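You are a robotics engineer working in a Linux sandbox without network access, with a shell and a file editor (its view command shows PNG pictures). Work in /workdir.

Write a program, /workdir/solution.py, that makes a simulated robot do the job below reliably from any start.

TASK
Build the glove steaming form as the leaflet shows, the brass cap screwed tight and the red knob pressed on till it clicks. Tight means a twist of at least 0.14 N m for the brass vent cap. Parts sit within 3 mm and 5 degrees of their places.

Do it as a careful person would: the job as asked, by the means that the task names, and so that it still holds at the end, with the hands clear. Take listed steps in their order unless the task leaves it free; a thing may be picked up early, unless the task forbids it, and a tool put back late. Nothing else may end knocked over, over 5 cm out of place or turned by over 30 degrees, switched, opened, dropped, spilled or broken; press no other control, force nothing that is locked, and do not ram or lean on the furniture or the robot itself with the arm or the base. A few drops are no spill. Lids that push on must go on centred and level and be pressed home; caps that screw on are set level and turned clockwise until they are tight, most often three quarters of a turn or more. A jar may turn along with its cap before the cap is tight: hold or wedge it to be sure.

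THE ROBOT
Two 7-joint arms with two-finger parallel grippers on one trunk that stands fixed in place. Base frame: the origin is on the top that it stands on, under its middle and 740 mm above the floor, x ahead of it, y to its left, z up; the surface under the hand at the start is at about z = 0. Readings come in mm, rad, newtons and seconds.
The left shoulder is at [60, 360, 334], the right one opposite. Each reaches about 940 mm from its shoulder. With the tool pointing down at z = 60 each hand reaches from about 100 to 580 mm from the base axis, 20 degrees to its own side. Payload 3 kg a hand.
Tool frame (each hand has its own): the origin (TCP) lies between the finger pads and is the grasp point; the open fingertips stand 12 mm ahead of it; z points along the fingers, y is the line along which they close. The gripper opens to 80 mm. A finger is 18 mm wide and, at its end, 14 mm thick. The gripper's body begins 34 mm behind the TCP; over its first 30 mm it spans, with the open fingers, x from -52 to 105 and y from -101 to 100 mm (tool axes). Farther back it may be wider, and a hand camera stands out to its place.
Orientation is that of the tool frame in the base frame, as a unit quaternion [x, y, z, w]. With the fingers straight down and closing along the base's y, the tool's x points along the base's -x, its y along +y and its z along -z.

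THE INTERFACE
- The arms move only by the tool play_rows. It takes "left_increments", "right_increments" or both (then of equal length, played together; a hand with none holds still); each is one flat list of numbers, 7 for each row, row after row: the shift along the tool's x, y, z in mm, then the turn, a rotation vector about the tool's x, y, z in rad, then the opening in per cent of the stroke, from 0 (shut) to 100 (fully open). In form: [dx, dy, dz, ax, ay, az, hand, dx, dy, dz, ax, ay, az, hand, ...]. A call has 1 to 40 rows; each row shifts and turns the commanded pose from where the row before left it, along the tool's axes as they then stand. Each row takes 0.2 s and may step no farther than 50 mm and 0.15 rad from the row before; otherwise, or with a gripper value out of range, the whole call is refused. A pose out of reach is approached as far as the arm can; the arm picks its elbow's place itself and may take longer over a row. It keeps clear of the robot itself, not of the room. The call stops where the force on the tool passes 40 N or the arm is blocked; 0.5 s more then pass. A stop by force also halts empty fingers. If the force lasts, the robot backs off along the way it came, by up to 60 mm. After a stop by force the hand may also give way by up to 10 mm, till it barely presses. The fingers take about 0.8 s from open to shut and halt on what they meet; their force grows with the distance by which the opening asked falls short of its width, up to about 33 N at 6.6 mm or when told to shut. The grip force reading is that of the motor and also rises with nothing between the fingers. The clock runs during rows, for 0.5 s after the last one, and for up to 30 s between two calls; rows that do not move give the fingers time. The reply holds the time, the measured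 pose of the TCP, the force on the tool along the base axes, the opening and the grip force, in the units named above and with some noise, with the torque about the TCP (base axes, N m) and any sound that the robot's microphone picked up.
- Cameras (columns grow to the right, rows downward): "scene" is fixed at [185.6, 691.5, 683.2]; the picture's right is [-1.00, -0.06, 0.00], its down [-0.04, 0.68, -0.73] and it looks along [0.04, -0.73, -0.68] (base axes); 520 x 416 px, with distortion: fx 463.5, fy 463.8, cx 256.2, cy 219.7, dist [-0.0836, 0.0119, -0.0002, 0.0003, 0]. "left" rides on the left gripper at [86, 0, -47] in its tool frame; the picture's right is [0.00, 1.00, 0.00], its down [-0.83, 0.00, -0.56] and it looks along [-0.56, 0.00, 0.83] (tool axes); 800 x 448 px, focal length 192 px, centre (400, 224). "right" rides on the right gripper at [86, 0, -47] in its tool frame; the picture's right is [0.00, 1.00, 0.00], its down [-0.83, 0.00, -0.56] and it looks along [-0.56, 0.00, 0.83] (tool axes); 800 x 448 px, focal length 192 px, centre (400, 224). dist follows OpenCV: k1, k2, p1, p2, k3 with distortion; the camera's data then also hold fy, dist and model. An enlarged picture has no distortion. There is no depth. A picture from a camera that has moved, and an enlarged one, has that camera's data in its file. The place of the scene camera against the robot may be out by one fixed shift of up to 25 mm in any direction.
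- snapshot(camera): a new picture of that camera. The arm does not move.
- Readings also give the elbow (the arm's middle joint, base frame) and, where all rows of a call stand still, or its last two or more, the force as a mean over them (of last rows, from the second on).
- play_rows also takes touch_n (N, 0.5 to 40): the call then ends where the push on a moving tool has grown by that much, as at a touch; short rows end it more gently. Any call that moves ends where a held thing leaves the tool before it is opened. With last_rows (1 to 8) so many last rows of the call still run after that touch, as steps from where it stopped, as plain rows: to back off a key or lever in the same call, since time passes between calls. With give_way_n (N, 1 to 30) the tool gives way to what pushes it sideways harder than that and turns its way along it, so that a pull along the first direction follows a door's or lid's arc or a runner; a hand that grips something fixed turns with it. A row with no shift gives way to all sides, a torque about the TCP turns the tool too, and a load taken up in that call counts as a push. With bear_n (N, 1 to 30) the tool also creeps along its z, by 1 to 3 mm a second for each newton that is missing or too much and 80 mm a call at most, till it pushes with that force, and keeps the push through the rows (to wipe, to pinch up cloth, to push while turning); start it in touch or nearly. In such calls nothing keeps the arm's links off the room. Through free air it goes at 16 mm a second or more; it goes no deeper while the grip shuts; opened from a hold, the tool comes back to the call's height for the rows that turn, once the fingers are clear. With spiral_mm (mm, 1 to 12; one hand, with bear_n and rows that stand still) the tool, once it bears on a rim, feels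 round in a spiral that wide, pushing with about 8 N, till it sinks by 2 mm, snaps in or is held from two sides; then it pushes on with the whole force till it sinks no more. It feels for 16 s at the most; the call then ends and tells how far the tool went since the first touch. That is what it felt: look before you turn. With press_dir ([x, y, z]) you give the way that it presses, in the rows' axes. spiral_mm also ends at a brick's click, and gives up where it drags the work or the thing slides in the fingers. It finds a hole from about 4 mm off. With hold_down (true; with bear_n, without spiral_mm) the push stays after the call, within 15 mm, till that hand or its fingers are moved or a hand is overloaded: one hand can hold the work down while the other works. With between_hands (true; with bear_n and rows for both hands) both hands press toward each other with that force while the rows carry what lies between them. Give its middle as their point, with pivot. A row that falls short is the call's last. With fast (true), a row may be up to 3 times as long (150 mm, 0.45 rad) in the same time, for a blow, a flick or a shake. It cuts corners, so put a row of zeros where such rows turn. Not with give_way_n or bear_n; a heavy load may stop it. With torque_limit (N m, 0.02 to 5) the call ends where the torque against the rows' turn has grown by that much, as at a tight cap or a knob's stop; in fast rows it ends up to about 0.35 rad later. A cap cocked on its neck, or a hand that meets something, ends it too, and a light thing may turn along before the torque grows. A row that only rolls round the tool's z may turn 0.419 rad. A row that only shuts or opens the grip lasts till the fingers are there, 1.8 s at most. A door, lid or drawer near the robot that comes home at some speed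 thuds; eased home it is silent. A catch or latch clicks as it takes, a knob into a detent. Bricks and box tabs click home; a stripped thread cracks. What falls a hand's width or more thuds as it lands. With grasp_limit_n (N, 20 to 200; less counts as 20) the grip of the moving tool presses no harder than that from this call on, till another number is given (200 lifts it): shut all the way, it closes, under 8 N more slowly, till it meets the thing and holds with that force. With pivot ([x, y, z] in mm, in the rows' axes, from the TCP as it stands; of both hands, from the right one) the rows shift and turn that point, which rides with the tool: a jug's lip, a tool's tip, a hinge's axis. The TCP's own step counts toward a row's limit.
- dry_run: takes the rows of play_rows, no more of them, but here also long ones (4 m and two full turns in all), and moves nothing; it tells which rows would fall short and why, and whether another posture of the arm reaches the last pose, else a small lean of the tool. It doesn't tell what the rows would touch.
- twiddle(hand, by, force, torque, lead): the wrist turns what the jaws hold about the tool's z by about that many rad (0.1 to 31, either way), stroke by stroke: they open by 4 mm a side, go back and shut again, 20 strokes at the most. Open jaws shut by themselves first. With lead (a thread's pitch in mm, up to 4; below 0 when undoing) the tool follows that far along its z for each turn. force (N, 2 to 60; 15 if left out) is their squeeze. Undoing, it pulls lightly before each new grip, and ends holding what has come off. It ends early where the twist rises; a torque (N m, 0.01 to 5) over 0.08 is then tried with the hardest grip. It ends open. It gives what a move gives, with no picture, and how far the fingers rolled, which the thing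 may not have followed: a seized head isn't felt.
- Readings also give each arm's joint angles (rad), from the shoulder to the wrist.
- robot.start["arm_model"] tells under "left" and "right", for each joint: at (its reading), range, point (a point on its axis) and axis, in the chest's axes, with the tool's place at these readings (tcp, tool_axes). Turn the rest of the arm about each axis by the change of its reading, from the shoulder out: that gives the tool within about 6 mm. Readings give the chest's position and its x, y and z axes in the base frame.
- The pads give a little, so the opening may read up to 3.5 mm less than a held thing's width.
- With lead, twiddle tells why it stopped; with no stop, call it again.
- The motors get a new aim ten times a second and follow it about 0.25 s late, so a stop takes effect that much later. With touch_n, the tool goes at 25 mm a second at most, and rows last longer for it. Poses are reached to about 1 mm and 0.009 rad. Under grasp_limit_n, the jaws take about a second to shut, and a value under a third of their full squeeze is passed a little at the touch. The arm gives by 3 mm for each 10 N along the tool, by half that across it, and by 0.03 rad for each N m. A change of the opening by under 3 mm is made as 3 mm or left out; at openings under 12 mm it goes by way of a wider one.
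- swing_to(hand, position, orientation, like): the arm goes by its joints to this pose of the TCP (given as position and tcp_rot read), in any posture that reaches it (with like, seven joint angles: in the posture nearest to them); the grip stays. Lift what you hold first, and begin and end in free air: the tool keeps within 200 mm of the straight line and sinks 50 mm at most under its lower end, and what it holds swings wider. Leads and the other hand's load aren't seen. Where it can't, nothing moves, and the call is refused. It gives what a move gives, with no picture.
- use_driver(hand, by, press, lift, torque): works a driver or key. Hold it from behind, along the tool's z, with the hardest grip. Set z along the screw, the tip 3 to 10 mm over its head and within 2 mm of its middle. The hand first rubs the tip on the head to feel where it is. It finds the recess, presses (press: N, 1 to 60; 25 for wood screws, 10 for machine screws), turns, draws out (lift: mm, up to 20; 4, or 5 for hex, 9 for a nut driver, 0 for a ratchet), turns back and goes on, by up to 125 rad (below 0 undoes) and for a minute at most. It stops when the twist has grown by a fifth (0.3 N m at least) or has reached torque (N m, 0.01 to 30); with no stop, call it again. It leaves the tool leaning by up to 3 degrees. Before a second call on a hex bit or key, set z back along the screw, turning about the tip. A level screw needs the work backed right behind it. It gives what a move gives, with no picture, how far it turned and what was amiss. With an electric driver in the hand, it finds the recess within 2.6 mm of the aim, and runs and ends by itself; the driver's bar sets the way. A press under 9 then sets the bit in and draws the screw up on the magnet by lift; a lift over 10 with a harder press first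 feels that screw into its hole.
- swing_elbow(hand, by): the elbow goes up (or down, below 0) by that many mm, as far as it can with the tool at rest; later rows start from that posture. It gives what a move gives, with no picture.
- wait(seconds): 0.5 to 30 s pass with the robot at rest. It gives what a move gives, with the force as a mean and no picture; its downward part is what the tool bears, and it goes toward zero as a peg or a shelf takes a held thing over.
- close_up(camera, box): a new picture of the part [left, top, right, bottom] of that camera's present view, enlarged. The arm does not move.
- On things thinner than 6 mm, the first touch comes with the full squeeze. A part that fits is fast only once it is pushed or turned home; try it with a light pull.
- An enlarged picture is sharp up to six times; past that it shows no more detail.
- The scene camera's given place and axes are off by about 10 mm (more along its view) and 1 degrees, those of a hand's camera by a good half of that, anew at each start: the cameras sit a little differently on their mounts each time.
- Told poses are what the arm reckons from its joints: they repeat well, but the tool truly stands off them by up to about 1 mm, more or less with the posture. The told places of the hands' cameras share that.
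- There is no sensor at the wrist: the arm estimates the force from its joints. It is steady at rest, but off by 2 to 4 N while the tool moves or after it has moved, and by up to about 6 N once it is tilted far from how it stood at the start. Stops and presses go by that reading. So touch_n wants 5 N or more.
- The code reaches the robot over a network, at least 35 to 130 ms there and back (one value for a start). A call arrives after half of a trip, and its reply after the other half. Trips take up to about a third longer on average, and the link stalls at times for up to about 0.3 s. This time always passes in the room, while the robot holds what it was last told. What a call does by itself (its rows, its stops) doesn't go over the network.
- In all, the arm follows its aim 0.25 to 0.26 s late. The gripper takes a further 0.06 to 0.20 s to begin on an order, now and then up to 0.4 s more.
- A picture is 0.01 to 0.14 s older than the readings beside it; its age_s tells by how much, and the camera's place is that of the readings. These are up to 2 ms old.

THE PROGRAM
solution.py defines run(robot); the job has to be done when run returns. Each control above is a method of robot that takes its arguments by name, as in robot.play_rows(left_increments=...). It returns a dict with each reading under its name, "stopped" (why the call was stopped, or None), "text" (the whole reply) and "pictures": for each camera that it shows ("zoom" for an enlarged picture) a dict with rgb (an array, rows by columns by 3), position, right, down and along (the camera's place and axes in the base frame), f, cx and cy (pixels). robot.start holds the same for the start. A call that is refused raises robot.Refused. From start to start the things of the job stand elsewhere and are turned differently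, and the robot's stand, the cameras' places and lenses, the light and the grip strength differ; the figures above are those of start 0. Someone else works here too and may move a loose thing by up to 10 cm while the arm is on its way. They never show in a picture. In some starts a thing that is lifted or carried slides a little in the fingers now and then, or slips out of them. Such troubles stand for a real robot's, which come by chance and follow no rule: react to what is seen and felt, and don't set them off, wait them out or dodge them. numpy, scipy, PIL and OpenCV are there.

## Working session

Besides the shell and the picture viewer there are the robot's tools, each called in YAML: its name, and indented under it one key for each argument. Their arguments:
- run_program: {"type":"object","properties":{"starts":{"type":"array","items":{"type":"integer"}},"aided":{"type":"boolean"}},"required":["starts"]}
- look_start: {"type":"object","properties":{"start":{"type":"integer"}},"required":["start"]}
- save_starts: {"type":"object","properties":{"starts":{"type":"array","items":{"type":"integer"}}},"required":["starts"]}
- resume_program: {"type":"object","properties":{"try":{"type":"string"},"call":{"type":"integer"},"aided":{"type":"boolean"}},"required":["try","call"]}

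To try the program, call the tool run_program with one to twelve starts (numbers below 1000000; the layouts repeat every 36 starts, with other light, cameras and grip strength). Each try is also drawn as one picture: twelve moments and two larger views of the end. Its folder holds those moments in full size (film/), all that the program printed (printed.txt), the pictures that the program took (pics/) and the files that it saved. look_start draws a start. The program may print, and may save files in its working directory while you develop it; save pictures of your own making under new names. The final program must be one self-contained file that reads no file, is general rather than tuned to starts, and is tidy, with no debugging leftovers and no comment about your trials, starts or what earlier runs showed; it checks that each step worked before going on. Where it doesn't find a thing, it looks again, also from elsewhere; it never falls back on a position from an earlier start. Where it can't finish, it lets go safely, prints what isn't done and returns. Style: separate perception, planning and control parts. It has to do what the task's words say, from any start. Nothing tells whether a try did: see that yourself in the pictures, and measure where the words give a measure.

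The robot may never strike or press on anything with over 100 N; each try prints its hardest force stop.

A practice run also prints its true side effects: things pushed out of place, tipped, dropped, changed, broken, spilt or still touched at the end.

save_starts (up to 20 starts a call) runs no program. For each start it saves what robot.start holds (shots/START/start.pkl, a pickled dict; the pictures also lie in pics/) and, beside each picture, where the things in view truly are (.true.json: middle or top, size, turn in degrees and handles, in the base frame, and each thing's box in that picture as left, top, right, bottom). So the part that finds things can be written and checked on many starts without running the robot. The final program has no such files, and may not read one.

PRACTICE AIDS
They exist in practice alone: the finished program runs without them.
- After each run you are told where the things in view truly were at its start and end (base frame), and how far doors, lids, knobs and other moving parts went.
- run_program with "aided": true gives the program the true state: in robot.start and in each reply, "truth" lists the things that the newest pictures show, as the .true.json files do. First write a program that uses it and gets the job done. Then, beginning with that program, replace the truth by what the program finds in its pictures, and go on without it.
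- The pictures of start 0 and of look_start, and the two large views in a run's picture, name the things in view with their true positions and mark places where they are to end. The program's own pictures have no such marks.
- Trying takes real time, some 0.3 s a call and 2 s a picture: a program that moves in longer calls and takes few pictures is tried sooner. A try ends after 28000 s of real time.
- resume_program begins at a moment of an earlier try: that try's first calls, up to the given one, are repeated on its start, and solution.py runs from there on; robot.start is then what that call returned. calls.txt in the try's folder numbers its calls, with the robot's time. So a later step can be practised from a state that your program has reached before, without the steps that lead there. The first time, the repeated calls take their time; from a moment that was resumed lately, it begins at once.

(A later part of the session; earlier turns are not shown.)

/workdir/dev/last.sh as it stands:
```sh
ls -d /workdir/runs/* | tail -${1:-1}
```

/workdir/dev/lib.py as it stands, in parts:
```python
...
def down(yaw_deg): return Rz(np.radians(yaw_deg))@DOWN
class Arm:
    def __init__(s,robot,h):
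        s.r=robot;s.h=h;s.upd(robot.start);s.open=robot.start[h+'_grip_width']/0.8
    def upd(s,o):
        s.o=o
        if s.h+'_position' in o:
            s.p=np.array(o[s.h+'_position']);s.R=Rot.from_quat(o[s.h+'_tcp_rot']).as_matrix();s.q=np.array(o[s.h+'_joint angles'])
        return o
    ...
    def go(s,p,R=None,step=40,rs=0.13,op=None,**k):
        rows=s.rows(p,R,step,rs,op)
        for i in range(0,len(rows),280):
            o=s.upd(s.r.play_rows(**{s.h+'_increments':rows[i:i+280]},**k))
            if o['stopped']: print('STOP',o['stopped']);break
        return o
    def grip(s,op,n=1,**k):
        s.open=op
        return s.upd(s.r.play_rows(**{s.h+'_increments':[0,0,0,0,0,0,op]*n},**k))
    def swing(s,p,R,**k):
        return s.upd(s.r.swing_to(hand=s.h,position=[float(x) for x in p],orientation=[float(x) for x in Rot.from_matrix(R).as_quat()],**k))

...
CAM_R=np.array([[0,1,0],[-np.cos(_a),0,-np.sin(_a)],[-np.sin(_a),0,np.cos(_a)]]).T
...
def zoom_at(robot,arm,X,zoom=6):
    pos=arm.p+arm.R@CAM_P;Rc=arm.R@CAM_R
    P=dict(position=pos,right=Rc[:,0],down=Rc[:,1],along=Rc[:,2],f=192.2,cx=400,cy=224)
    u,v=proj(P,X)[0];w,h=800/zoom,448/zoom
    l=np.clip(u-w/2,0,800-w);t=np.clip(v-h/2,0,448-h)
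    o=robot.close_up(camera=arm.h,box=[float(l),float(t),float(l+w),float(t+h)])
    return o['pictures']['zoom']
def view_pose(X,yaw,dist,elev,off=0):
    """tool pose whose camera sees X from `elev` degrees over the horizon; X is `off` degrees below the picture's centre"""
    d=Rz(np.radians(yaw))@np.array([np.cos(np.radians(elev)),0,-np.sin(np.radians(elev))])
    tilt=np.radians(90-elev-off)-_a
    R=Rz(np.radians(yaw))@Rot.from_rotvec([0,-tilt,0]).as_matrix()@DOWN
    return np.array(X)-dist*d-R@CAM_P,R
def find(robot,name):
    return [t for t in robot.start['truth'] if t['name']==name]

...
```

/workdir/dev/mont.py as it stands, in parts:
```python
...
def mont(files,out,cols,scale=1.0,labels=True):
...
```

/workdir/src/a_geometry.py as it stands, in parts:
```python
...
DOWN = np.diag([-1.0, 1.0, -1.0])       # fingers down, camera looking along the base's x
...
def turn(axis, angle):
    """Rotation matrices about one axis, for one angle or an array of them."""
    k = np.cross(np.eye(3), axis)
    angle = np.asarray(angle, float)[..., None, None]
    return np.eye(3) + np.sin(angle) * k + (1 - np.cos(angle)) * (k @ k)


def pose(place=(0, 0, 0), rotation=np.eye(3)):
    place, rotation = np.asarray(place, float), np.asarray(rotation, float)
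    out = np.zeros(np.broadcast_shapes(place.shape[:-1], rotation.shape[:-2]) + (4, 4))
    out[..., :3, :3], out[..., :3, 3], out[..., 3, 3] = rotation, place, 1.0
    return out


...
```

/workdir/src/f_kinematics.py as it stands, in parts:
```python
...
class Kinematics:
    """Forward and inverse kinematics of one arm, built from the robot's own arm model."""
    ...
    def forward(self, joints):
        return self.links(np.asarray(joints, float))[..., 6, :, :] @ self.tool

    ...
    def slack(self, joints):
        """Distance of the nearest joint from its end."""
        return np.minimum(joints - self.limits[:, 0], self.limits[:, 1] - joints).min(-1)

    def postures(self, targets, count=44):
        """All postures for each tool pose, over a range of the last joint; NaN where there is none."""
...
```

View /workdir/dev/m.png

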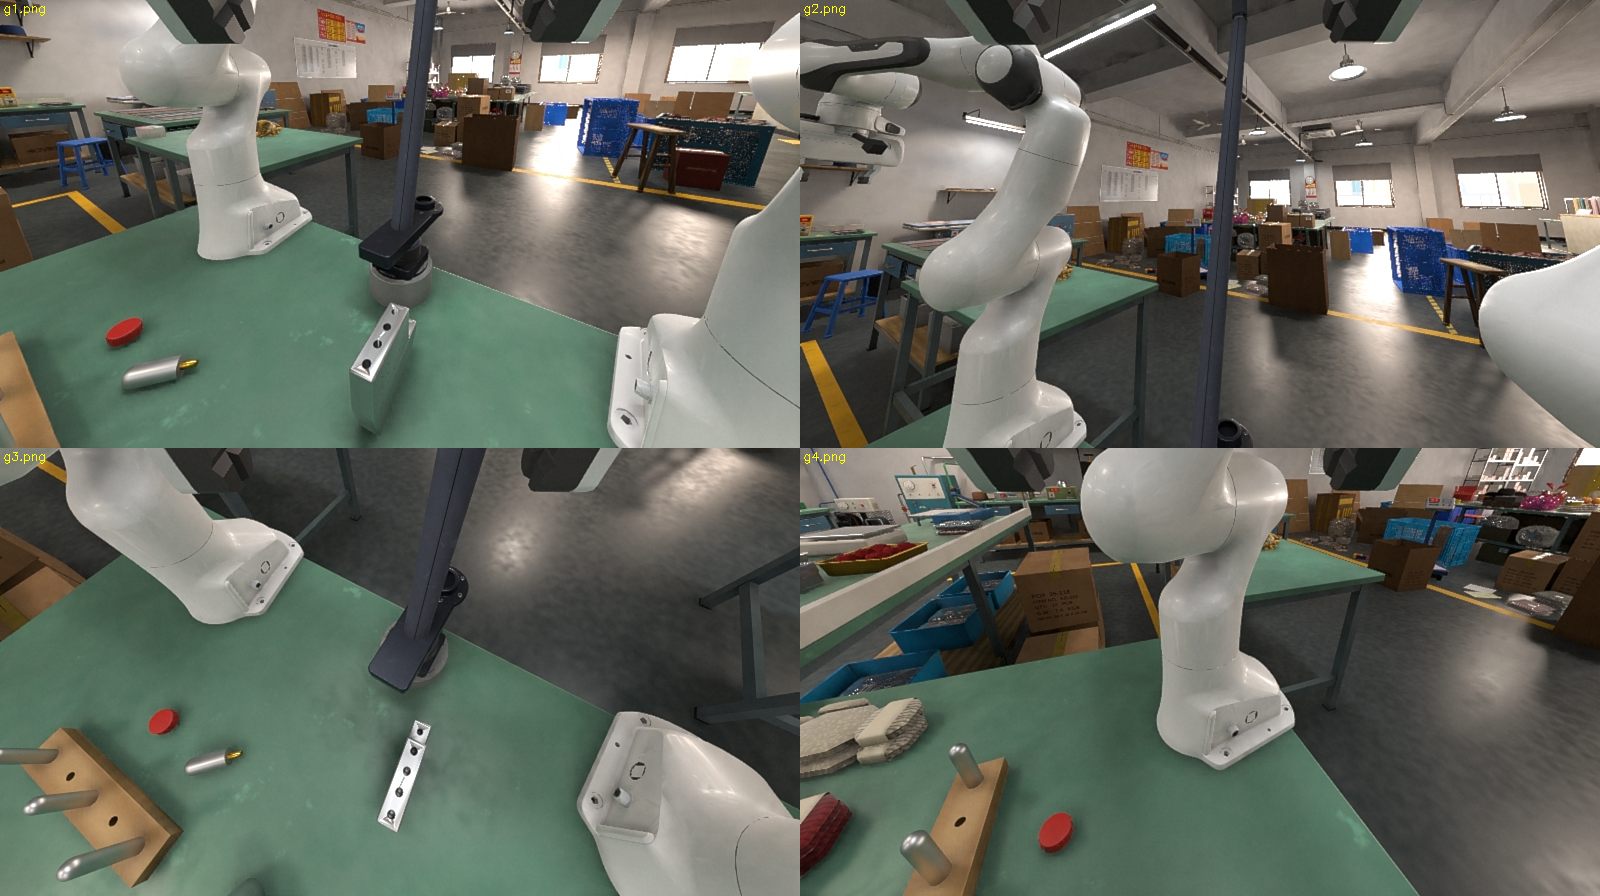

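```bash
cd /workdir; ls src dev; cat > dev/tri.py <<'E'
import numpy as np
def ray(z,u,v):
    d=z['along']+z['right']*(u-z['cx'])/z['f']+z['down']*(v-z['cy'])/z['f'];return z['position'],d/np.linalg.norm(d)
def tri(obs):
    A=np.zeros((3,3));b=np.zeros(3)
    for z,u,v in obs:
        o,d=ray(z,u,v);M=np.eye(3)-np.outer(d,d);A+=M;b+=M@o
    X=np.linalg.solve(A,b)
    return X,[round(float(np.linalg.norm(np.cross(X-ray(*o)[0],ray(*o)[1]))),2) for o in obs]
def onplane(z,u,v,h,n=(0,0,1)):
    o,d=ray(z,u,v);n=np.array(n);return o+d*(h-o@n)/(d@n)
E
python3 - <<'E'
import sys,pickle;sys.path.insert(0,'dev')
from tri import *
np.set_printoptions(precision=0,suppress=True)
L=[l[0] for l in pickle.load(open('runs/007_start2/log.pkl','rb'))]
f=lambda k,u,v:(L[k],799-u,447-v)
print('plate corners',tri([f(0,361,245),f(2,370,222)]),tri([f(0,392,256),f(2,408,243)]))
print('pole foot',tri([f(0,402,226),f(2,421,182)]),'rear ring',tri([f(0,425,202),f(2,450,130)]))
for k,u,v in [(0,402,226),(0,413,100),(0,424,0),(1,411,440),(1,425,240),(1,439,10),(2,440,80),(2,455,0)]:
    print('pole on y=0',onplane(*f(k,u,v),0,(0,1,0)))
for u,v in [(370,295),(400,310),(430,298)]: print('foot',onplane(*f(0,u,v),0))
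for u,v in [(197,250),(215,260),(245,258),(262,254),(311,220)]: print('rbase',onplane(*f(0,u,v),0))
for u,v in [(358,285),(380,308),(420,320),(494,270)]: print('rbase',onplane(*f(3,u,v),0))
for k,u,v in [(2,330,140),(2,560,235),(3,560,370),(3,200,215)]: print('table edge',onplane(*f(k,u,v),0))
E
```

```text
dev:
__pycache__
l1.png
l2.png
last.sh
lay.py
lib.py
m.png
m2.png
mont.py
t_kin.py

src:
a_geometry.py
f_kinematics.py
plate corners (array([ 79., -17.,  99.]), [1.44, 1.44]) (array([ 78.,  36., 101.]), [0.02, 0.02])
pole foot (array([ 0., 10., 97.]), [2.74, 2.74]) rear ring (array([-95.,   8.,  99.]), [4.09, 4.09])
pole on y=0 [-12.   0.  88.]
pole on y=0 [-46.   0. 292.]
pole on y=0 [-78.   0. 441.]
pole on y=0 [-36.   0. 109.]
pole on y=0 [-90.   0. 364.]
pole on y=0 [-185.    0.  864.]
pole on y=0 [-41.   0. 247.]
pole on y=0 [-42.   0. 324.]
foot [ 61. -16.   0.]
foot [62. 38.  0.]
foot [19. 67.  0.]
rbase [ 138. -376.    0.]
rbase [ 136. -314.    0.]
rbase [ 105. -271.    0.]
rbase [  82. -254.    0.]
rbase [ -55. -272.    0.]
rbase [ 137. -333.    0.]
rbase [ 115. -285.    0.]
rbase [  68. -249.   -0.]
rbase [ -82. -284.   -0.]
table edge [ -32. -193.    0.]
table edge [-71. 231.  -0.]
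table edge [ -63. -138.    0.]
table edge [ 419. -618.    0.]
```

```bash
cd /workdir
cat > solution.py <<'E'
import sys,os,time,re
sys.path.insert(0,'/workdir/dev')
from lib import *
exec(open('/workdir/src/a_geometry.py').read());exec(open('/workdir/src/f_kinematics.py').read())
np.set_printoptions(precision=2,suppress=True,linewidth=150)
def chain(arm,poses):
    p,R=arm.p,arm.R;out=[]
    for p2,R2 in poses:
        out+=list(R.T@(np.array(p2)-p))+list(Rot.from_matrix(R.T@R2).as_rotvec())+[arm.open];p,R=np.array(p2,float),R2
    return [float(x) for x in out]
def run(robot):
    L=Arm(robot,'left');A=Arm(robot,'right')
    K=Kinematics(robot.start,'right')
    L.go(L.p+[0,0,120]);A.go(A.p+[0,0,80])
    C=np.array([60,-360,0.])
    res=[]
    for az in (-39,0,45,80):
      u=turn(Z,np.radians(az))@X
      for flip in (0,1):
        R=turn(Z,np.radians(az)+np.pi)@turn(Y,-np.radians(20))@DOWN@turn(Z,np.pi*flip)
        T=pose(C+u*300+[0,0,180],R)
        Q=K.postures(T[None])[0];Q=Q[K.slack(Q)>0.1]
        if not len(Q): print('no posture',az,flip);continue
        q=Q[np.argmin(np.abs(Q[:,2])+np.abs(Q[:,4]))]
        try:A.swing(T[:3,3],R,like=list(q))
        except robot.Refused as e: print(az,flip,e);continue
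        print(az,flip,A.q)
        for op in ((100,50) if az==-39 else (50,)):
          A.grip(op)
          for tilt in (0,15,25,35,45,55,70) if not flip else (0,15,25,35):
            R=turn(Z,np.radians(az)+np.pi)@turn(Y,-np.radians(tilt))@DOWN@turn(Z,np.pi*flip)
            a=C+u*290+[0,0,14];b=C+u*40+[0,0,14]
            t=robot.dry_run(right_increments=chain(A,[(a,R),(b,R)]))['text']
            m=re.search(r'row 2: (.*?); short by ([\d.]+)',t)
            print(az,flip,op,tilt,(m.group(1),40+float(m.group(2))) if m and 'row 1' not in t else t)
E
```

```text
(no output)
```

run_program:
  starts: [2]
  aided: true

```text
start 2: the program ran to its end; ended at 54 s after 75 calls; force stops 0; side effects: none; picture: runs/008_start2/film.png
truly, at the start (base frame, mm): glove form base middle [347.0, 234.0, 49.0], turned 85.0 degrees; cuff block middle [341.0, -9.0, 23.0], turned -116.0 degrees; palm plate middle [135.0, 65.0, 41.0], turned 7.0 degrees; medium finger middle [360.0, -340.0, 46.0], turned -89.0 degrees; long finger middle [356.0, -160.0, 53.0], turned -89.0 degrees; medium finger middle [358.0, -250.0, 46.0], turned -89.0 degrees; short finger middle [411.0, -91.0, 31.0], turned 45.0 degrees; thick thumb middle [258.0, -157.0, 11.0], turned 45.0 degrees; valve knob middle [262.0, -256.0, 9.0], turned 103.0 degrees; brass vent cap middle [502.0, -70.0, 8.0], turned 139.0 degrees; leaflet middle [576.0, 361.0, 133.0], turned -96.0 degrees; banded glove pair middle [590.0, -329.0, 30.0], turned -86.0 degrees; finger rack middle [358.0, -250.0, 11.0], turned -89.0 degrees; banded glove pair middle [591.0, -331.0, 10.0], turned -84.0 degrees; banded glove pair middle [582.0, -486.0, 30.0], turned -91.0 degrees; banded glove pair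 middle [577.0, -479.0, 10.0], turned -97.0 degrees
truly, at the end (base frame, mm): glove form base middle [347.0, 234.0, 49.0], turned 85.0 degrees; cuff block middle [341.0, -9.0, 23.0], turned -116.0 degrees; palm plate middle [135.0, 65.0, 41.0], turned 7.0 degrees; medium finger middle [360.0, -340.0, 46.0], turned -89.0 degrees; long finger middle [356.0, -160.0, 53.0], turned -89.0 degrees; medium finger middle [358.0, -250.0, 46.0], turned -89.0 degrees; short finger middle [411.0, -91.0, 31.0], turned 45.0 degrees; thick thumb middle [258.0, -157.0, 11.0], turned 45.0 degrees; valve knob middle [262.0, -256.0, 9.0], turned 103.0 degrees; brass vent cap middle [502.0, -70.0, 8.0], turned 139.0 degrees; leaflet middle [576.0, 361.0, 133.0], turned -96.0 degrees; finger rack middle [358.0, -250.0, 11.0], turned -89.0 degrees
 arm would meet the robot's body", 158.0)
45 0 50 15 ('joint 4, 7 at its end (1 is at the shoulder)', 204.0)
45 0 50 25 ('joint 4, 7 at its end (1 is at the shoulder)', 166.0)
45 0 50 35 ('joint 4, 7 at its end (1 is at the shoulder)', 124.0)
45 0 50 45 ("the arm would meet the robot's body", 110.0)
45 0 50 55 ("the arm would meet the robot's body", 99.0)
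45 0 50 70 ("the arm would meet the robot's body", 81.0)
45 1 [ 0.89 -0.29 -0.12  2.78 -0.04  1.    0.03]
45 1 50 0 ("the arm would meet the robot's body", 214.0)
45 1 50 15 ("the arm would meet the robot's body", 193.0)
45 1 50 25 ("the arm would meet the robot's body", 175.0)
45 1 50 35 ("the arm would meet the robot's body", 156.0)
80 0 [ 1.41 -0.28 -0.02  2.78 -0.    1.   -3.14]
80 0 50 0 ("the arm would meet the robot's body", 156.0)
80 0 50 15 right hand would fall short: row 1, 2 (row 1: the arm would meet the robot's body; short by 40.0 mm and 0.017 rad; no clear posture reaches the last pose from here)
80 0 50 25 right hand would fall short: row 1, 2 (row 1: the arm would meet the robot's body; short by 56.0 mm and 0.017 rad; no clear posture reaches the last pose from here)
80 0 50 35 right hand would fall short: row 1, 2 (row 1: the arm would meet the robot's body; short by 61.0 mm and 0.105 rad; no clear posture reaches the last pose from here)
80 0 50 45 right hand would fall short: row 1, 2 (row 1: the arm would meet the robot's body; short by 65.0 mm and 0.175 rad; no clear posture reaches the last pose from here)
80 0 50 55 right hand would fall short: row 1, 2 (row 1: the arm would meet the robot's body; short by 68.0 mm and 0.244 rad; no clear posture reaches the last pose from here)
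80 0 50 70 right hand would fall short: row 1, 2 (row 1: the arm would meet the robot's body; short by 73.0 mm and 0.384 rad; no clear posture reaches the last pose from here)
80 1 [ 1.55 -0.29 -0.16  2.78 -0.05  1.    0.04]
80 1 50 0 ('joint 4, 6 at its end (1 is at the shoulder)', 212.0)
80 1 50 15 right hand would fall short: row 1, 2 (row 1: the arm would meet the robot's body; short by 38.0 mm and 0.017 rad; no clear posture reaches the last pose from here)
80 1 50 25 right hand would fall short: row 1, 2 (row 1: the arm would meet the robot's body; short by 53.0 mm and 0.017 rad; no clear posture reaches the last pose from here)
80 1 50 35 right hand would fall short: row 1, 2 (row 1: the arm would meet the robot's body; short by 60.0 mm and 0.105 rad; no clear posture reaches the last pose from here)
```

```bash
cd /workdir; cd $(dev/last.sh); cat printed.txt|cut -c1-200
```

```text
-39 0 [-0.63 -0.29 -0.05  2.78 -0.02  1.   -3.13]
-39 0 100 0 ("the arm would meet the robot's body", 150.0)
-39 0 100 15 ('joint 4, 7 at its end (1 is at the shoulder)', 205.0)
-39 0 100 25 ('joint 4, 7 at its end (1 is at the shoulder)', 166.0)
-39 0 100 35 ('joint 4, 7 at its end (1 is at the shoulder)', 124.0)
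-39 0 100 45 ('joint 4 at its end (1 is at the shoulder)', 103.0)
-39 0 100 55 ("the arm would meet the robot's body", 91.0)
-39 0 100 70 ("the arm would meet the robot's body", 73.0)
-39 0 50 0 ("the arm would meet the robot's body", 150.0)
-39 0 50 15 ('joint 4, 7 at its end (1 is at the shoulder)', 205.0)
-39 0 50 25 ('joint 4, 7 at its end (1 is at the shoulder)', 166.0)
-39 0 50 35 ('joint 4, 7 at its end (1 is at the shoulder)', 124.0)
-39 0 50 45 ('joint 4 at its end (1 is at the shoulder)', 103.0)
-39 0 50 55 ("the arm would meet the robot's body", 91.0)
-39 0 50 70 ("the arm would meet the robot's body", 76.0)
-39 1 [-0.52 -0.29 -0.17  2.78 -0.05  1.    0.04]
-39 1 100 0 ('joint 4, 6 at its end (1 is at the shoulder)', 212.0)
-39 1 100 15 ("the arm would meet the robot's body", 185.0)
-39 1 100 25 ("the arm would meet the robot's body", 168.0)
-39 1 100 35 ("the arm would meet the robot's body", 148.0)
-39 1 50 0 ('joint 4, 6 at its end (1 is at the shoulder)', 212.0)
-39 1 50 15 ("the arm would meet the robot's body", 185.0)
-39 1 50 25 ("the arm would meet the robot's body", 168.0)
-39 1 50 35 ("the arm would meet the robot's body", 148.0)
0 0 [ 0.04 -0.29 -0.05  2.78 -0.02  1.   -3.13]
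0 0 50 0 ("the arm would meet the robot's body", 154.0)
0 0 50 15 ('joint 4, 7 at its end (1 is at the shoulder)', 204.0)
0 0 50 25 ('joint 4, 7 at its end (1 is at the shoulder)', 166.0)
0 0 50 35 ('joint 4, 7 at its end (1 is at the shoulder)', 124.0)
0 0 50 45 ("the arm would meet the robot's body", 108.0)
0 0 50 55 ("the arm would meet the robot's body", 95.0)
0 0 50 70 ("the arm would meet the robot's body", 79.0)
0 1 [ 0.13 -0.29 -0.14  2.78 -0.04  1.    0.04]
0 1 50 0 ('joint 4, 6 at its end (1 is at the shoulder)', 212.0)
0 1 50 15 ("the arm would meet the robot's body", 190.0)
0 1 50 25 ("the arm would meet the robot's body", 173.0)
0 1 50 35 ("the arm would meet the robot's body", 153.0)
45 0 [ 0.8  -0.29 -0.01  2.78 -0.    1.   -3.14]
45 0 50 0 ("the arm would meet the robot's body", 158.0)
45 0 50 15 ('joint 4, 7 at its end (1 is at the shoulder)', 204.0)
45 0 50 25 ('joint 4, 7 at its end (1 is at the shoulder)', 166.0)
45 0 50 35 ('joint 4, 7 at its end (1 is at the shoulder)', 124.0)
45 0 50 45 ("the arm would meet the robot's body", 110.0)
45 0 50 55 ("the arm would meet the robot's body", 99.0)
45 0 50 70 ("the arm would meet the robot's body", 81.0)
45 1 [ 0.89 -0.29 -0.12  2.78 -0.04  1.    0.03]
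45 1 50 0 ("the arm would meet the robot's body", 214.0)
45 1 50 15 ("the arm would meet the robot's body", 193.0)
45 1 50 25 ("the arm would meet the robot's body", 175.0)
45 1 50 35 ("the arm would meet the robot's body", 156.0)
80 0 [ 1.41 -0.28 -0.02  2.78 -0.    1.   -3.14]
80 0 50 0 ("the arm would meet the robot's body", 156.0)
80 0 50 15 right hand would fall short: row 1, 2 (row 1: the arm would meet the robot's body; short by 40.0 mm and 0.017 rad; no clear posture reaches the last pose from here)
80 0 50 25 right hand would fall short: row 1, 2 (row 1: the arm would meet the robot's body; short by 56.0 mm and 0.017 rad; no clear posture reaches the last pose from here)
80 0 50 35 right hand would fall short: row 1, 2 (row 1: the arm would meet the robot's body; short by 61.0 mm and 0.105 rad; no clear posture reaches the last pose from here)
80 0 50 45 right hand would fall short: row 1, 2 (row 1: the arm would meet the robot's body; short by 65.0 mm and 0.175 rad; no clear posture reaches the last pose from here)
80 0 50 55 right hand would fall short: row 1, 2 (row 1: the arm would meet the robot's body; short by 68.0 mm and 0.244 rad; no clear posture reaches the last pose from here)
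80 0 50 70 right hand would fall short: row 1, 2 (row 1: the arm would meet the robot's body; short by 73.0 mm and 0.384 rad; no clear posture reaches the last pose from here)
80 1 [ 1.55 -0.29 -0.16  2.78 -0.05  1.    0.04]
80 1 50 0 ('joint 4, 6 at its end (1 is at the shoulder)', 212.0)
80 1 50 15 right hand would fall short: row 1, 2 (row 1: the arm would meet the robot's body; short by 38.0 mm and 0.017 rad; no clear posture reaches the last pose from here)
80 1 50 25 right hand would fall short: row 1, 2 (row 1: the arm would meet the robot's body; short by 53.0 mm and 0.017 rad; no clear posture reaches the last pose from here)
80 1 50 35 right hand would fall short: row 1, 2 (row 1: the arm would meet the robot's body; short by 60.0 mm and 0.105 rad; no clear posture reaches the last pose from here)
```

```bash
cd /workdir
python3 - <<'E'
import pickle,numpy as np
from scipy.spatial.transform import Rotation as Rot
np.set_printoptions(precision=4,suppress=True)
for h in('left','right'):
  P=[];V=[]
  for s in range(40):
    d=pickle.load(open(f'shots/{s}/start.pkl','rb'));p=d['pictures'][h]
    R=Rot.from_quat(d[h+'_tcp_rot']).as_matrix()
    P.append(R.T@(p['position']-d[h+'_position']));V.append(np.r_[R.T@p['right'],R.T@p['along']])
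  print(h,np.mean(P,0),np.std(P,0),np.mean(V,0),np.std(V,0))
E
cat > solution.py <<'E'
import sys,os,time,re
sys.path.insert(0,'/workdir/dev')
from lib import *
exec(open('/workdir/src/a_geometry.py').read());exec(open('/workdir/src/f_kinematics.py').read())
np.set_printoptions(precision=2,suppress=True,linewidth=150)
def run(robot):
    L=Arm(robot,'left');A=Arm(robot,'right')
    log=[]
    def keep(name,arm,z):
        log.append(dict(name=name,hand=arm.h,pic=z,p=arm.p,R=arm.R,q=arm.q,width=arm.o[arm.h+'_grip_width']))
    def goq(arm,T):
        K=Kinematics(robot.start,arm.h)
        Q=K.postures(T[None],66)[0];Q=Q[K.slack(Q)>0.1]
        if not len(Q): print('no posture');return False
        q=Q[np.argmin(np.abs(Q[:,2])+np.abs(Q[:,4]))]
        try:arm.swing(T[:3,3],T[:3,:3],like=list(q))
        except robot.Refused as e: print(e);return False
        return True
    L.go(L.p+[0,0,120]);A.go(A.p+[0,0,80])
    base=find(robot,'glove form base')[0];c=np.array(base['centre'])*[1,1,0]+[0,0,30]
    for arm,other,s in ((L,A,1),(A,L,-1)):
        goq(other,pose([330,-s*640,400],down(-s*40)))
        goq(arm,pose([300,s*60,300],turn(Z,-s*np.pi/2)@turn(Y,0.6)@DOWN))
        for op in (100,75,50,25,8):
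            arm.grip(op);arm.upd(robot.wait(seconds=0.5))
            for sg in (-1,1):
                keep(f'finger{sg}',arm,zoom_at(robot,arm,arm.p+arm.R@[0,sg*(op*.4+8),-8],4))
        arm.grip(100)
        keep('both',arm,robot.close_up(camera=arm.h,box=[220,240,580,441.6])['pictures']['zoom'])
        for yaw,el in ((-s*90,85),(-s*30,60),(-s*150,60),(0,50),(s*60,70),(-s*110,45),(s*140,65)):
            p,R=view_pose(c,yaw,300,el,-10)
            if goq(arm,pose(p,R)): keep('base',arm,zoom_at(robot,arm,c,2.2))
    pickle.dump((log,robot.start['truth']),open('log.pkl','wb'))
E
```

```text
left [ 85.9029   0.1134 -47.6955] [0.5835 0.5938 0.3128] [-0.0001  1.     -0.0003 -0.5623  0.0002  0.8269] [0.0012 0.     0.001  0.001  0.0011 0.0006]
right [ 85.6076   0.1027 -46.975 ] [1.0165 0.6037 1.0371] [-0.      1.     -0.0003 -0.5624  0.0002  0.8269] [0.0011 0.     0.0009 0.001  0.0009 0.0007]
```

run_program:
  starts: [7,12,10]
  aided: true

```text
start 7: the program crashed; ended at 0 s after 1 calls; force stops 0; side effects: none; picture: runs/009_start7/film.png
truly, at the start (base frame, mm): glove form base middle [233.0, 78.0, 49.0], turned -92.0 degrees; cuff block middle [59.0, 197.0, 23.0], turned 149.0 degrees; palm plate middle [256.0, 276.0, 41.0], turned 69.0 degrees; medium finger middle [439.0, -177.0, 46.0], turned -78.0 degrees; long finger middle [401.0, -1.0, 53.0], turned -78.0 degrees; medium finger middle [420.0, -89.0, 46.0], turned -78.0 degrees; short finger middle [388.0, 162.0, 31.0], turned 40.0 degrees; thick thumb middle [217.0, -325.0, 11.0], turned -42.0 degrees; valve knob middle [347.0, -317.0, 9.0], turned -127.0 degrees; brass vent cap middle [259.0, -111.0, 8.0], turned 156.0 degrees; banded glove pair middle [590.0, -229.0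, 30.0], turned -86.0 degrees; leaflet middle [520.0, 410.0, 133.0], turned -86.0 degrees; banded glove pair middle [591.0, -230.0, 10.0], turned -84.0 degrees; finger rack middle [420.0, -89.0, 11.0], turned -78.0 degrees; banded glove pair middle [582.0, -385.0, 30.0], turned -91.0 degrees; banded glove pair middle [577.0, -378.0, 10.0], turned -97.0 degrees
truly, at the end (base frame, mm): glove form base middle [233.0, 78.0, 49.0], turned -92.0 degrees; cuff block middle [59.0, 197.0, 23.0], turned 149.0 degrees; palm plate middle [256.0, 276.0, 41.0], turned 69.0 degrees; medium finger middle [439.0, -177.0, 46.0], turned -78.0 degrees; long finger middle [401.0, -1.0, 53.0], turned -78.0 degrees; medium finger middle [420.0, -89.0, 46.0], turned -78.0 degrees; short finger middle [388.0, 162.0, 31.0], turned 40.0 degrees; thick thumb middle [217.0, -325.0, 11.0], turned -42.0 degrees; valve knob middle [347.0, -317.0, 9.0], turned -127.0 degrees; brass vent cap middle [259.0, -111.0, 8.0], turned 156.0 degrees; banded glove pair middle [590.0, -229.0, 30.0], turned -86.0 degrees; leaflet middle [520.0, 410.0, 133.0], turned -86.0 degrees; banded glove pair middle [591.0, -230.0, 10.0], turned -84.0 degrees; finger rack middle [420.0, -89.0, 11.0], turned -78.0 degrees; banded glove pair middle [582.0, -385.0, 30.0], turned -91.0 degrees; banded glove pair middle [577.0, -378.0, 10.0], turned -97.0 degrees
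Traceback (most recent call last):
  File "solution.py", line 19, in run
    L.go(L.p+[0,0,120]);A.go(A.p+[0,0,80])
    ~~~~^^^^^^^^^^^^^^^
  File "/workdir/dev/lib.py", line 26, in go
    o=s.upd(s.r.play_rows(**{s.h+'_increments':rows[i:i+280]},**k))
            ~~~~~~~~~~~~~^^^^^^^^^^^^^^^^^^^^^^^^^^^^^^^^^^^^^^^^^
Refused: 100.12499999999999 is not a number from 0 to 100

start 12: the program ran to its end; ended at 83 s after 72 calls; force stops 0; side effects: none; picture: runs/009_start12/film.png
truly, at the start (base frame, mm): glove form base middle [218.0, 88.0, 49.0], turned 128.0 degrees; cuff block middle [420.0, -44.0, 23.0], turned -160.0 degrees; palm plate middle [417.0, 274.0, 41.0], turned 112.0 degrees; medium finger middle [417.0, -322.0, 46.0], turned -97.0 degrees; long finger middle [439.0, -144.0, 53.0], turned -97.0 degrees; medium finger middle [428.0, -233.0, 46.0], turned -97.0 degrees; short finger middle [214.0, -114.0, 31.0], turned -12.0 degrees; thick thumb middle [405.0, -422.0, 11.0], turned 135.0 degrees; valve knob middle [339.0, -343.0, 9.0], turned -95.0 degrees; brass vent cap middle [270.0, -210.0, 8.0], turned 28.0 degrees; leaflet middle [579.0, 358.0, 133.0], turned -96.0 degrees; banded glove pair middle [590.0, -329.0, 30.0], turned -86.0 degrees; banded glove pair middle [591.0, -331.0, 10.0], turned -84.0 degrees; finger rack middle [428.0, -233.0, 11.0], turned -97.0 degrees; banded glove pair middle [582.0, -486.0, 30.0], turned -91.0 degrees; banded glove pair middle [577.0, -479.0, 10.0], turned -97.0 degrees
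truly, at the end (base frame, mm): glove form base middle [218.0, 88.0, 49.0], turned 128.0 degrees; cuff block middle [420.0, -44.0, 23.0], turned -160.0 degrees; palm plate middle [417.0, 274.0, 41.0], turned 112.0 degrees; medium finger middle [417.0, -322.0, 46.0], turned -97.0 degrees; long finger middle [439.0, -144.0, 53.0], turned -97.0 degrees; medium finger middle [428.0, -233.0, 46.0], turned -97.0 degrees; short finger middle [214.0, -114.0, 31.0], turned -12.0 degrees; thick thumb middle [405.0, -422.0, 11.0], turned 135.0 degrees; valve knob middle [339.0, -343.0, 9.0], turned -95.0 degrees; brass vent cap middle [270.0, -210.0, 8.0], turned 28.0 degrees; leaflet middle [579.0, 358.0, 133.0], turned -96.0 degrees
no posture
no posture
no posture

start 10: the program crashed; ended at 0 s after 1 calls; force stops 0; side effects: none; picture: runs/009_start10/film.png
truly, at the start (base frame, mm): glove form base middle [260.0, 0.0, 49.0], turned 160.0 degrees; cuff block middle [215.0, 175.0, 23.0], turned 76.0 degrees; palm plate middle [109.0, 190.0, 41.0], turned -67.0 degrees; medium finger middle [316.0, -362.0, 46.0], turned -86.0 degrees; long finger middle [302.0, -182.0, 53.0], turned -86.0 degrees; medium finger middle [309.0, -272.0, 46.0], turned -86.0 degrees; short finger middle [454.0, -239.0, 31.0], turned -44.0 degrees; thick thumb middle [130.0, -192.0, 11.0], turned 43.0 degrees; valve knob middle [215.0, -195.0, 9.0], turned 53.0 degrees; brass vent cap middle [459.0, -24.0, 8.0], turned -27.0 degrees; banded glove pair middle [590.0, -329.0, 30.0], turned -86.0 degrees; banded glove pair middle [591.0, -330.0, 10.0], turned -84.0 degrees; banded glove pair middle [582.0, -485.0, 30.0], turned -91.0 degrees; banded glove pair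 middle [577.0, -478.0, 10.0], turned -97.0 degrees; finger rack middle [309.0, -272.0, 11.0], turned -86.0 degrees; leaflet middle [460.0, 367.0, 133.0], turned -93.0 degrees
truly, at the end (base frame, mm): glove form base middle [260.0, 0.0, 49.0], turned 160.0 degrees; cuff block middle [215.0, 175.0, 23.0], turned 76.0 degrees; palm plate middle [109.0, 190.0, 41.0], turned -67.0 degrees; medium finger middle [316.0, -362.0, 46.0], turned -86.0 degrees; long finger middle [302.0, -182.0, 53.0], turned -86.0 degrees; medium finger middle [309.0, -272.0, 46.0], turned -86.0 degrees; short finger middle [454.0, -239.0, 31.0], turned -44.0 degrees; thick thumb middle [130.0, -192.0, 11.0], turned 43.0 degrees; valve knob middle [215.0, -195.0, 9.0], turned 53.0 degrees; brass vent cap middle [459.0, -24.0, 8.0], turned -27.0 degrees; banded glove pair middle [590.0, -329.0, 30.0], turned -86.0 degrees; banded glove pair middle [591.0, -330.0, 10.0], turned -84.0 degrees; banded glove pair middle [582.0, -485.0, 30.0], turned -91.0 degrees; banded glove pair middle [577.0, -478.0, 10.0], turned -97.0 degrees; finger rack middle [309.0, -272.0, 11.0], turned -86.0 degrees; leaflet middle [460.0, 367.0, 133.0], turned -93.0 degrees
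Traceback (most recent call last):
  File "solution.py", line 19, in run
    L.go(L.p+[0,0,120]);A.go(A.p+[0,0,80])
    ~~~~^^^^^^^^^^^^^^^
  File "/workdir/dev/lib.py", line 26, in go
    o=s.upd(s.r.play_rows(**{s.h+'_increments':rows[i:i+280]},**k))
            ~~~~~~~~~~~~~^^^^^^^^^^^^^^^^^^^^^^^^^^^^^^^^^^^^^^^^^
Refused: 100.12499999999999 is not a number from 0 to 100
```

```bash
cd /workdir; ls -la --time-style=full-iso runs/*/log.pkl | tail -3; python3 - <<'E'
import pickle,sys,glob
sys.path.insert(0,'dev');from mont import mont
f=sorted(glob.glob('runs/*/log.pkl'))[-3]
log,_=pickle.load(open(f,'rb'));print(f,[(l['name'],l['width']) for l in log])
mont([l['pic']['rgb'][...,::-1] for l in [log[i] for i in (0,1,8,10,11,12,14,16)]],'dev/m.png',2)
E
```

```text
-rw-r--r-- 1 agent agent  6455006 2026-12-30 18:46:13.844315189 +0000 runs/006_start2/log.pkl
-rw-r--r-- 1 agent agent  4303392 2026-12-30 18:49:36.460306533 +0000 runs/007_start2/log.pkl
-rw-r--r-- 1 agent agent 35503054 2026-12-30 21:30:58.663892900 +0000 runs/009_start12/log.pklTraceback (most recent call last):
  File "<stdin>", line 4, in <module>
ValueError: too many values to unpack (expected 2)
```

View /workdir/dev/m.png

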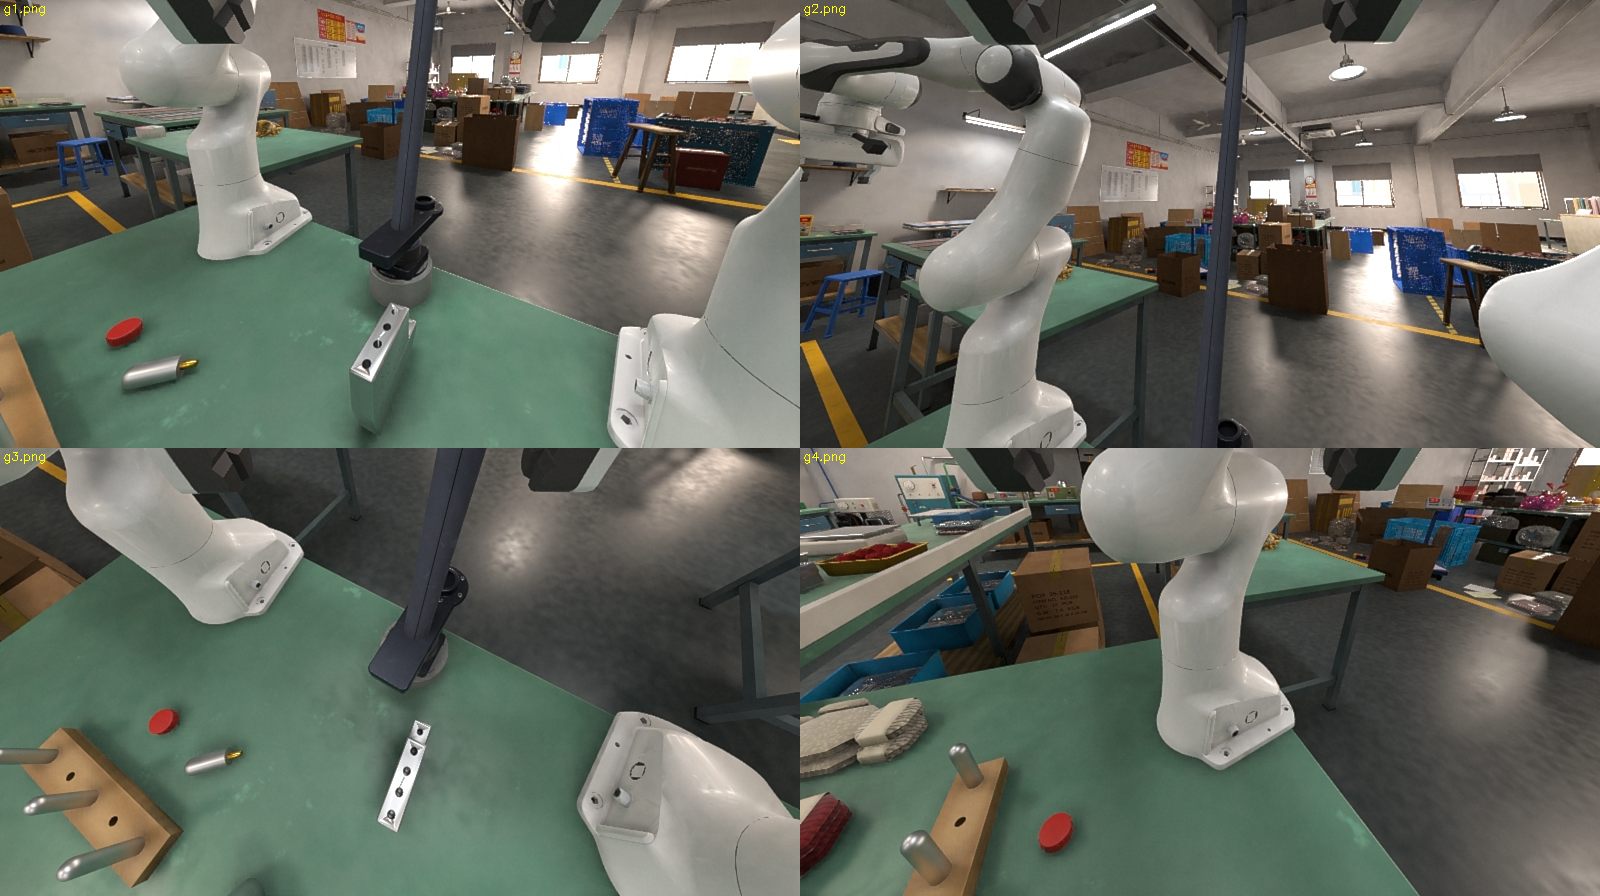

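```bash
cd /workdir; sed -i "s#s.open=robot.start\[h+'_grip_width'\]/0.8#s.open=min(100,robot.start[h+'_grip_width']/0.8)#" dev/lib.py; python3 - <<'E'
import pickle,sys,glob,numpy as np
from scipy.spatial.transform import Rotation as Rot
np.set_printoptions(precision=2,suppress=True)
sys.path.insert(0,'dev');from mont import mont
from lib import CAM_R
exec(open('src/a_geometry.py').read());exec(open('src/f_kinematics.py').read())
log,_=pickle.load(open('runs/009_start12/log.pkl','rb'))
st=pickle.load(open('shots/12/start.pkl','rb'))
for l in log:
    z=l['pic'];Rc=np.c_[z['right'],z['down'],z['along']];K=Kinematics(st,l['hand'])
    print(l['hand'],l['name'],l['width'],l['R'].T@(z['position']-l['p']),Rot.from_matrix(CAM_R.T@l['R'].T@Rc).as_rotvec()*1000,z['age_s'],K.forward(l['q'])[:3,3]-l['p'])
mont([l['pic']['rgb'][...,::-1] for l in [log[i] for i in (0,1,8,10,11,12,14,16)]],'dev/m.png',2)
E
```

```text
left finger-1 80.0 [ 85.48  -0.59 -47.89] [ 1.43 -0.16 -1.16] 0.127 [-0.02 -0.16  0.46]
left finger1 80.0 [ 85.48  -0.59 -47.89] [ 1.43 -0.16 -1.16] 0.127 [-0.02 -0.16  0.46]
left finger-1 60.0 [ 85.48  -0.59 -47.89] [ 1.33 -0.11 -1.16] 0.103 [-0.31 -0.4   0.58]
left finger1 60.0 [ 85.48  -0.59 -47.89] [ 1.33 -0.16 -1.16] 0.126 [-0.31 -0.4   0.58]
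left finger-1 40.0 [ 85.48  -0.59 -47.89] [ 1.38 -0.16 -1.06] 0.129 [-0.31 -0.4   0.58]
left finger1 40.0 [ 85.48  -0.59 -47.89] [ 1.33 -0.16 -1.06] 0.119 [-0.31 -0.4   0.58]
left finger-1 20.0 [ 85.56  -0.49 -47.84] [ 1.83  0.04 -1.31] 0.132 [ 0.23 -0.51  0.25]
left finger1 20.0 [ 85.56  -0.49 -47.84] [ 1.83  0.04 -1.36] 0.122 [ 0.23 -0.51  0.25]
left finger-1 6.0 [ 85.56  -0.49 -47.84] [ 1.93  0.04 -1.26] 0.101 [-0.14  0.1  -0.33]
left finger1 6.0 [ 85.56  -0.49 -47.84] [ 1.83  0.04 -1.26] 0.125 [-0.14  0.1  -0.33]
left both 79.6 [ 85.56  -0.49 -47.84] [ 1.83  0.04 -1.16] 0.115 [-0.14  0.1  -0.33]
left base 79.6 [ 85.72  -0.22 -47.88] [ 0.95 -2.3  -0.56] 0.117 [-0.04  0.27  0.14]
left base 79.6 [ 84.97  -0.25 -47.55] [ 0.17  0.96 -1.7 ] 0.132 [ 0.29 -0.16  0.48]
left base 79.6 [ 86.08   0.41 -47.73] [0.58 0.8  2.66] 0.102 [0.5  0.11 0.4 ]
left base 79.6 [ 85.57   0.79 -47.71] [ 0.75  0.   -0.36] 0.106 [-0.02 -0.44  0.4 ]
right finger-1 80.0 [ 85.48   0.31 -47.16] [-1.1   0.78  0.42] 0.108 [0.1  0.23 0.05]
right finger1 80.0 [ 85.48   0.31 -47.16] [-1.1   0.78  0.42] 0.131 [0.1  0.23 0.05]
right finger-1 60.0 [ 85.3    0.31 -47.49] [ 0.01 -0.07 -0.  ] 0.121 [ 0.03 -0.03  0.52]
right finger1 60.0 [ 85.3    0.31 -47.49] [ 0.01 -0.07 -0.  ] 0.121 [ 0.03 -0.03  0.52]
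right finger-1 40.0 [ 85.3    0.31 -47.49] [ 0.01 -0.07 -0.  ] 0.11 [ 0.03 -0.03  0.62]
right finger1 40.0 [ 85.3    0.31 -47.49] [ 0.01 -0.07 -0.  ] 0.1 [ 0.03 -0.03  0.62]
right finger-1 20.0 [ 85.3    0.31 -47.49] [ 0.01 -0.07 -0.  ] 0.123 [ 0.03 -0.03  0.62]
right finger1 20.0 [ 85.3    0.31 -47.49] [ 0.01 -0.07 -0.  ] 0.113 [ 0.03 -0.03  0.62]
right finger-1 6.0 [ 85.3    0.31 -47.49] [ 0.01 -0.07 -0.  ] 0.116 [0.2  0.38 0.55]
right finger1 6.0 [ 85.3    0.31 -47.49] [ 0.01 -0.12 -0.  ] 0.116 [0.2  0.38 0.55]
right both 80.0 [ 85.3    0.31 -47.49] [ 0.01 -0.17 -0.  ] 0.107 [-0.17 -0.23 -0.03]
right base 80.0 [ 85.35   0.64 -46.75] [-1.09  0.78 -0.86] 0.131 [-0.17 -0.18 -0.44]
right base 80.0 [ 86.09   0.78 -47.28] [ 1.38 -0.49  0.57] 0.121 [-0.52  0.64  0.91]
right base 80.0 [ 85.23   0.18 -47.38] [-0.53 -1.4  -0.25] 0.107 [0.34 0.02 0.58]
right base 80.0 [ 86.25   0.44 -47.48] [ 1.09 -0.96  1.25] 0.115 [-0.63  0.26  0.5 ]
right base 80.0 [ 86.43  -0.32 -47.06] [-0.79 -0.03 -0.22] 0.127 [0.42 0.24 0.39]
right base 80.0 [ 85.24   0.43 -46.91] [ 0.46 -0.61  0.66] 0.115 [0.04 0.46 0.38]
right base 80.0 [ 85.53  -0.57 -47.52] [ 0.99 -1.36  1.09] 0.113 [-0.25 -0.08  0.31]
```

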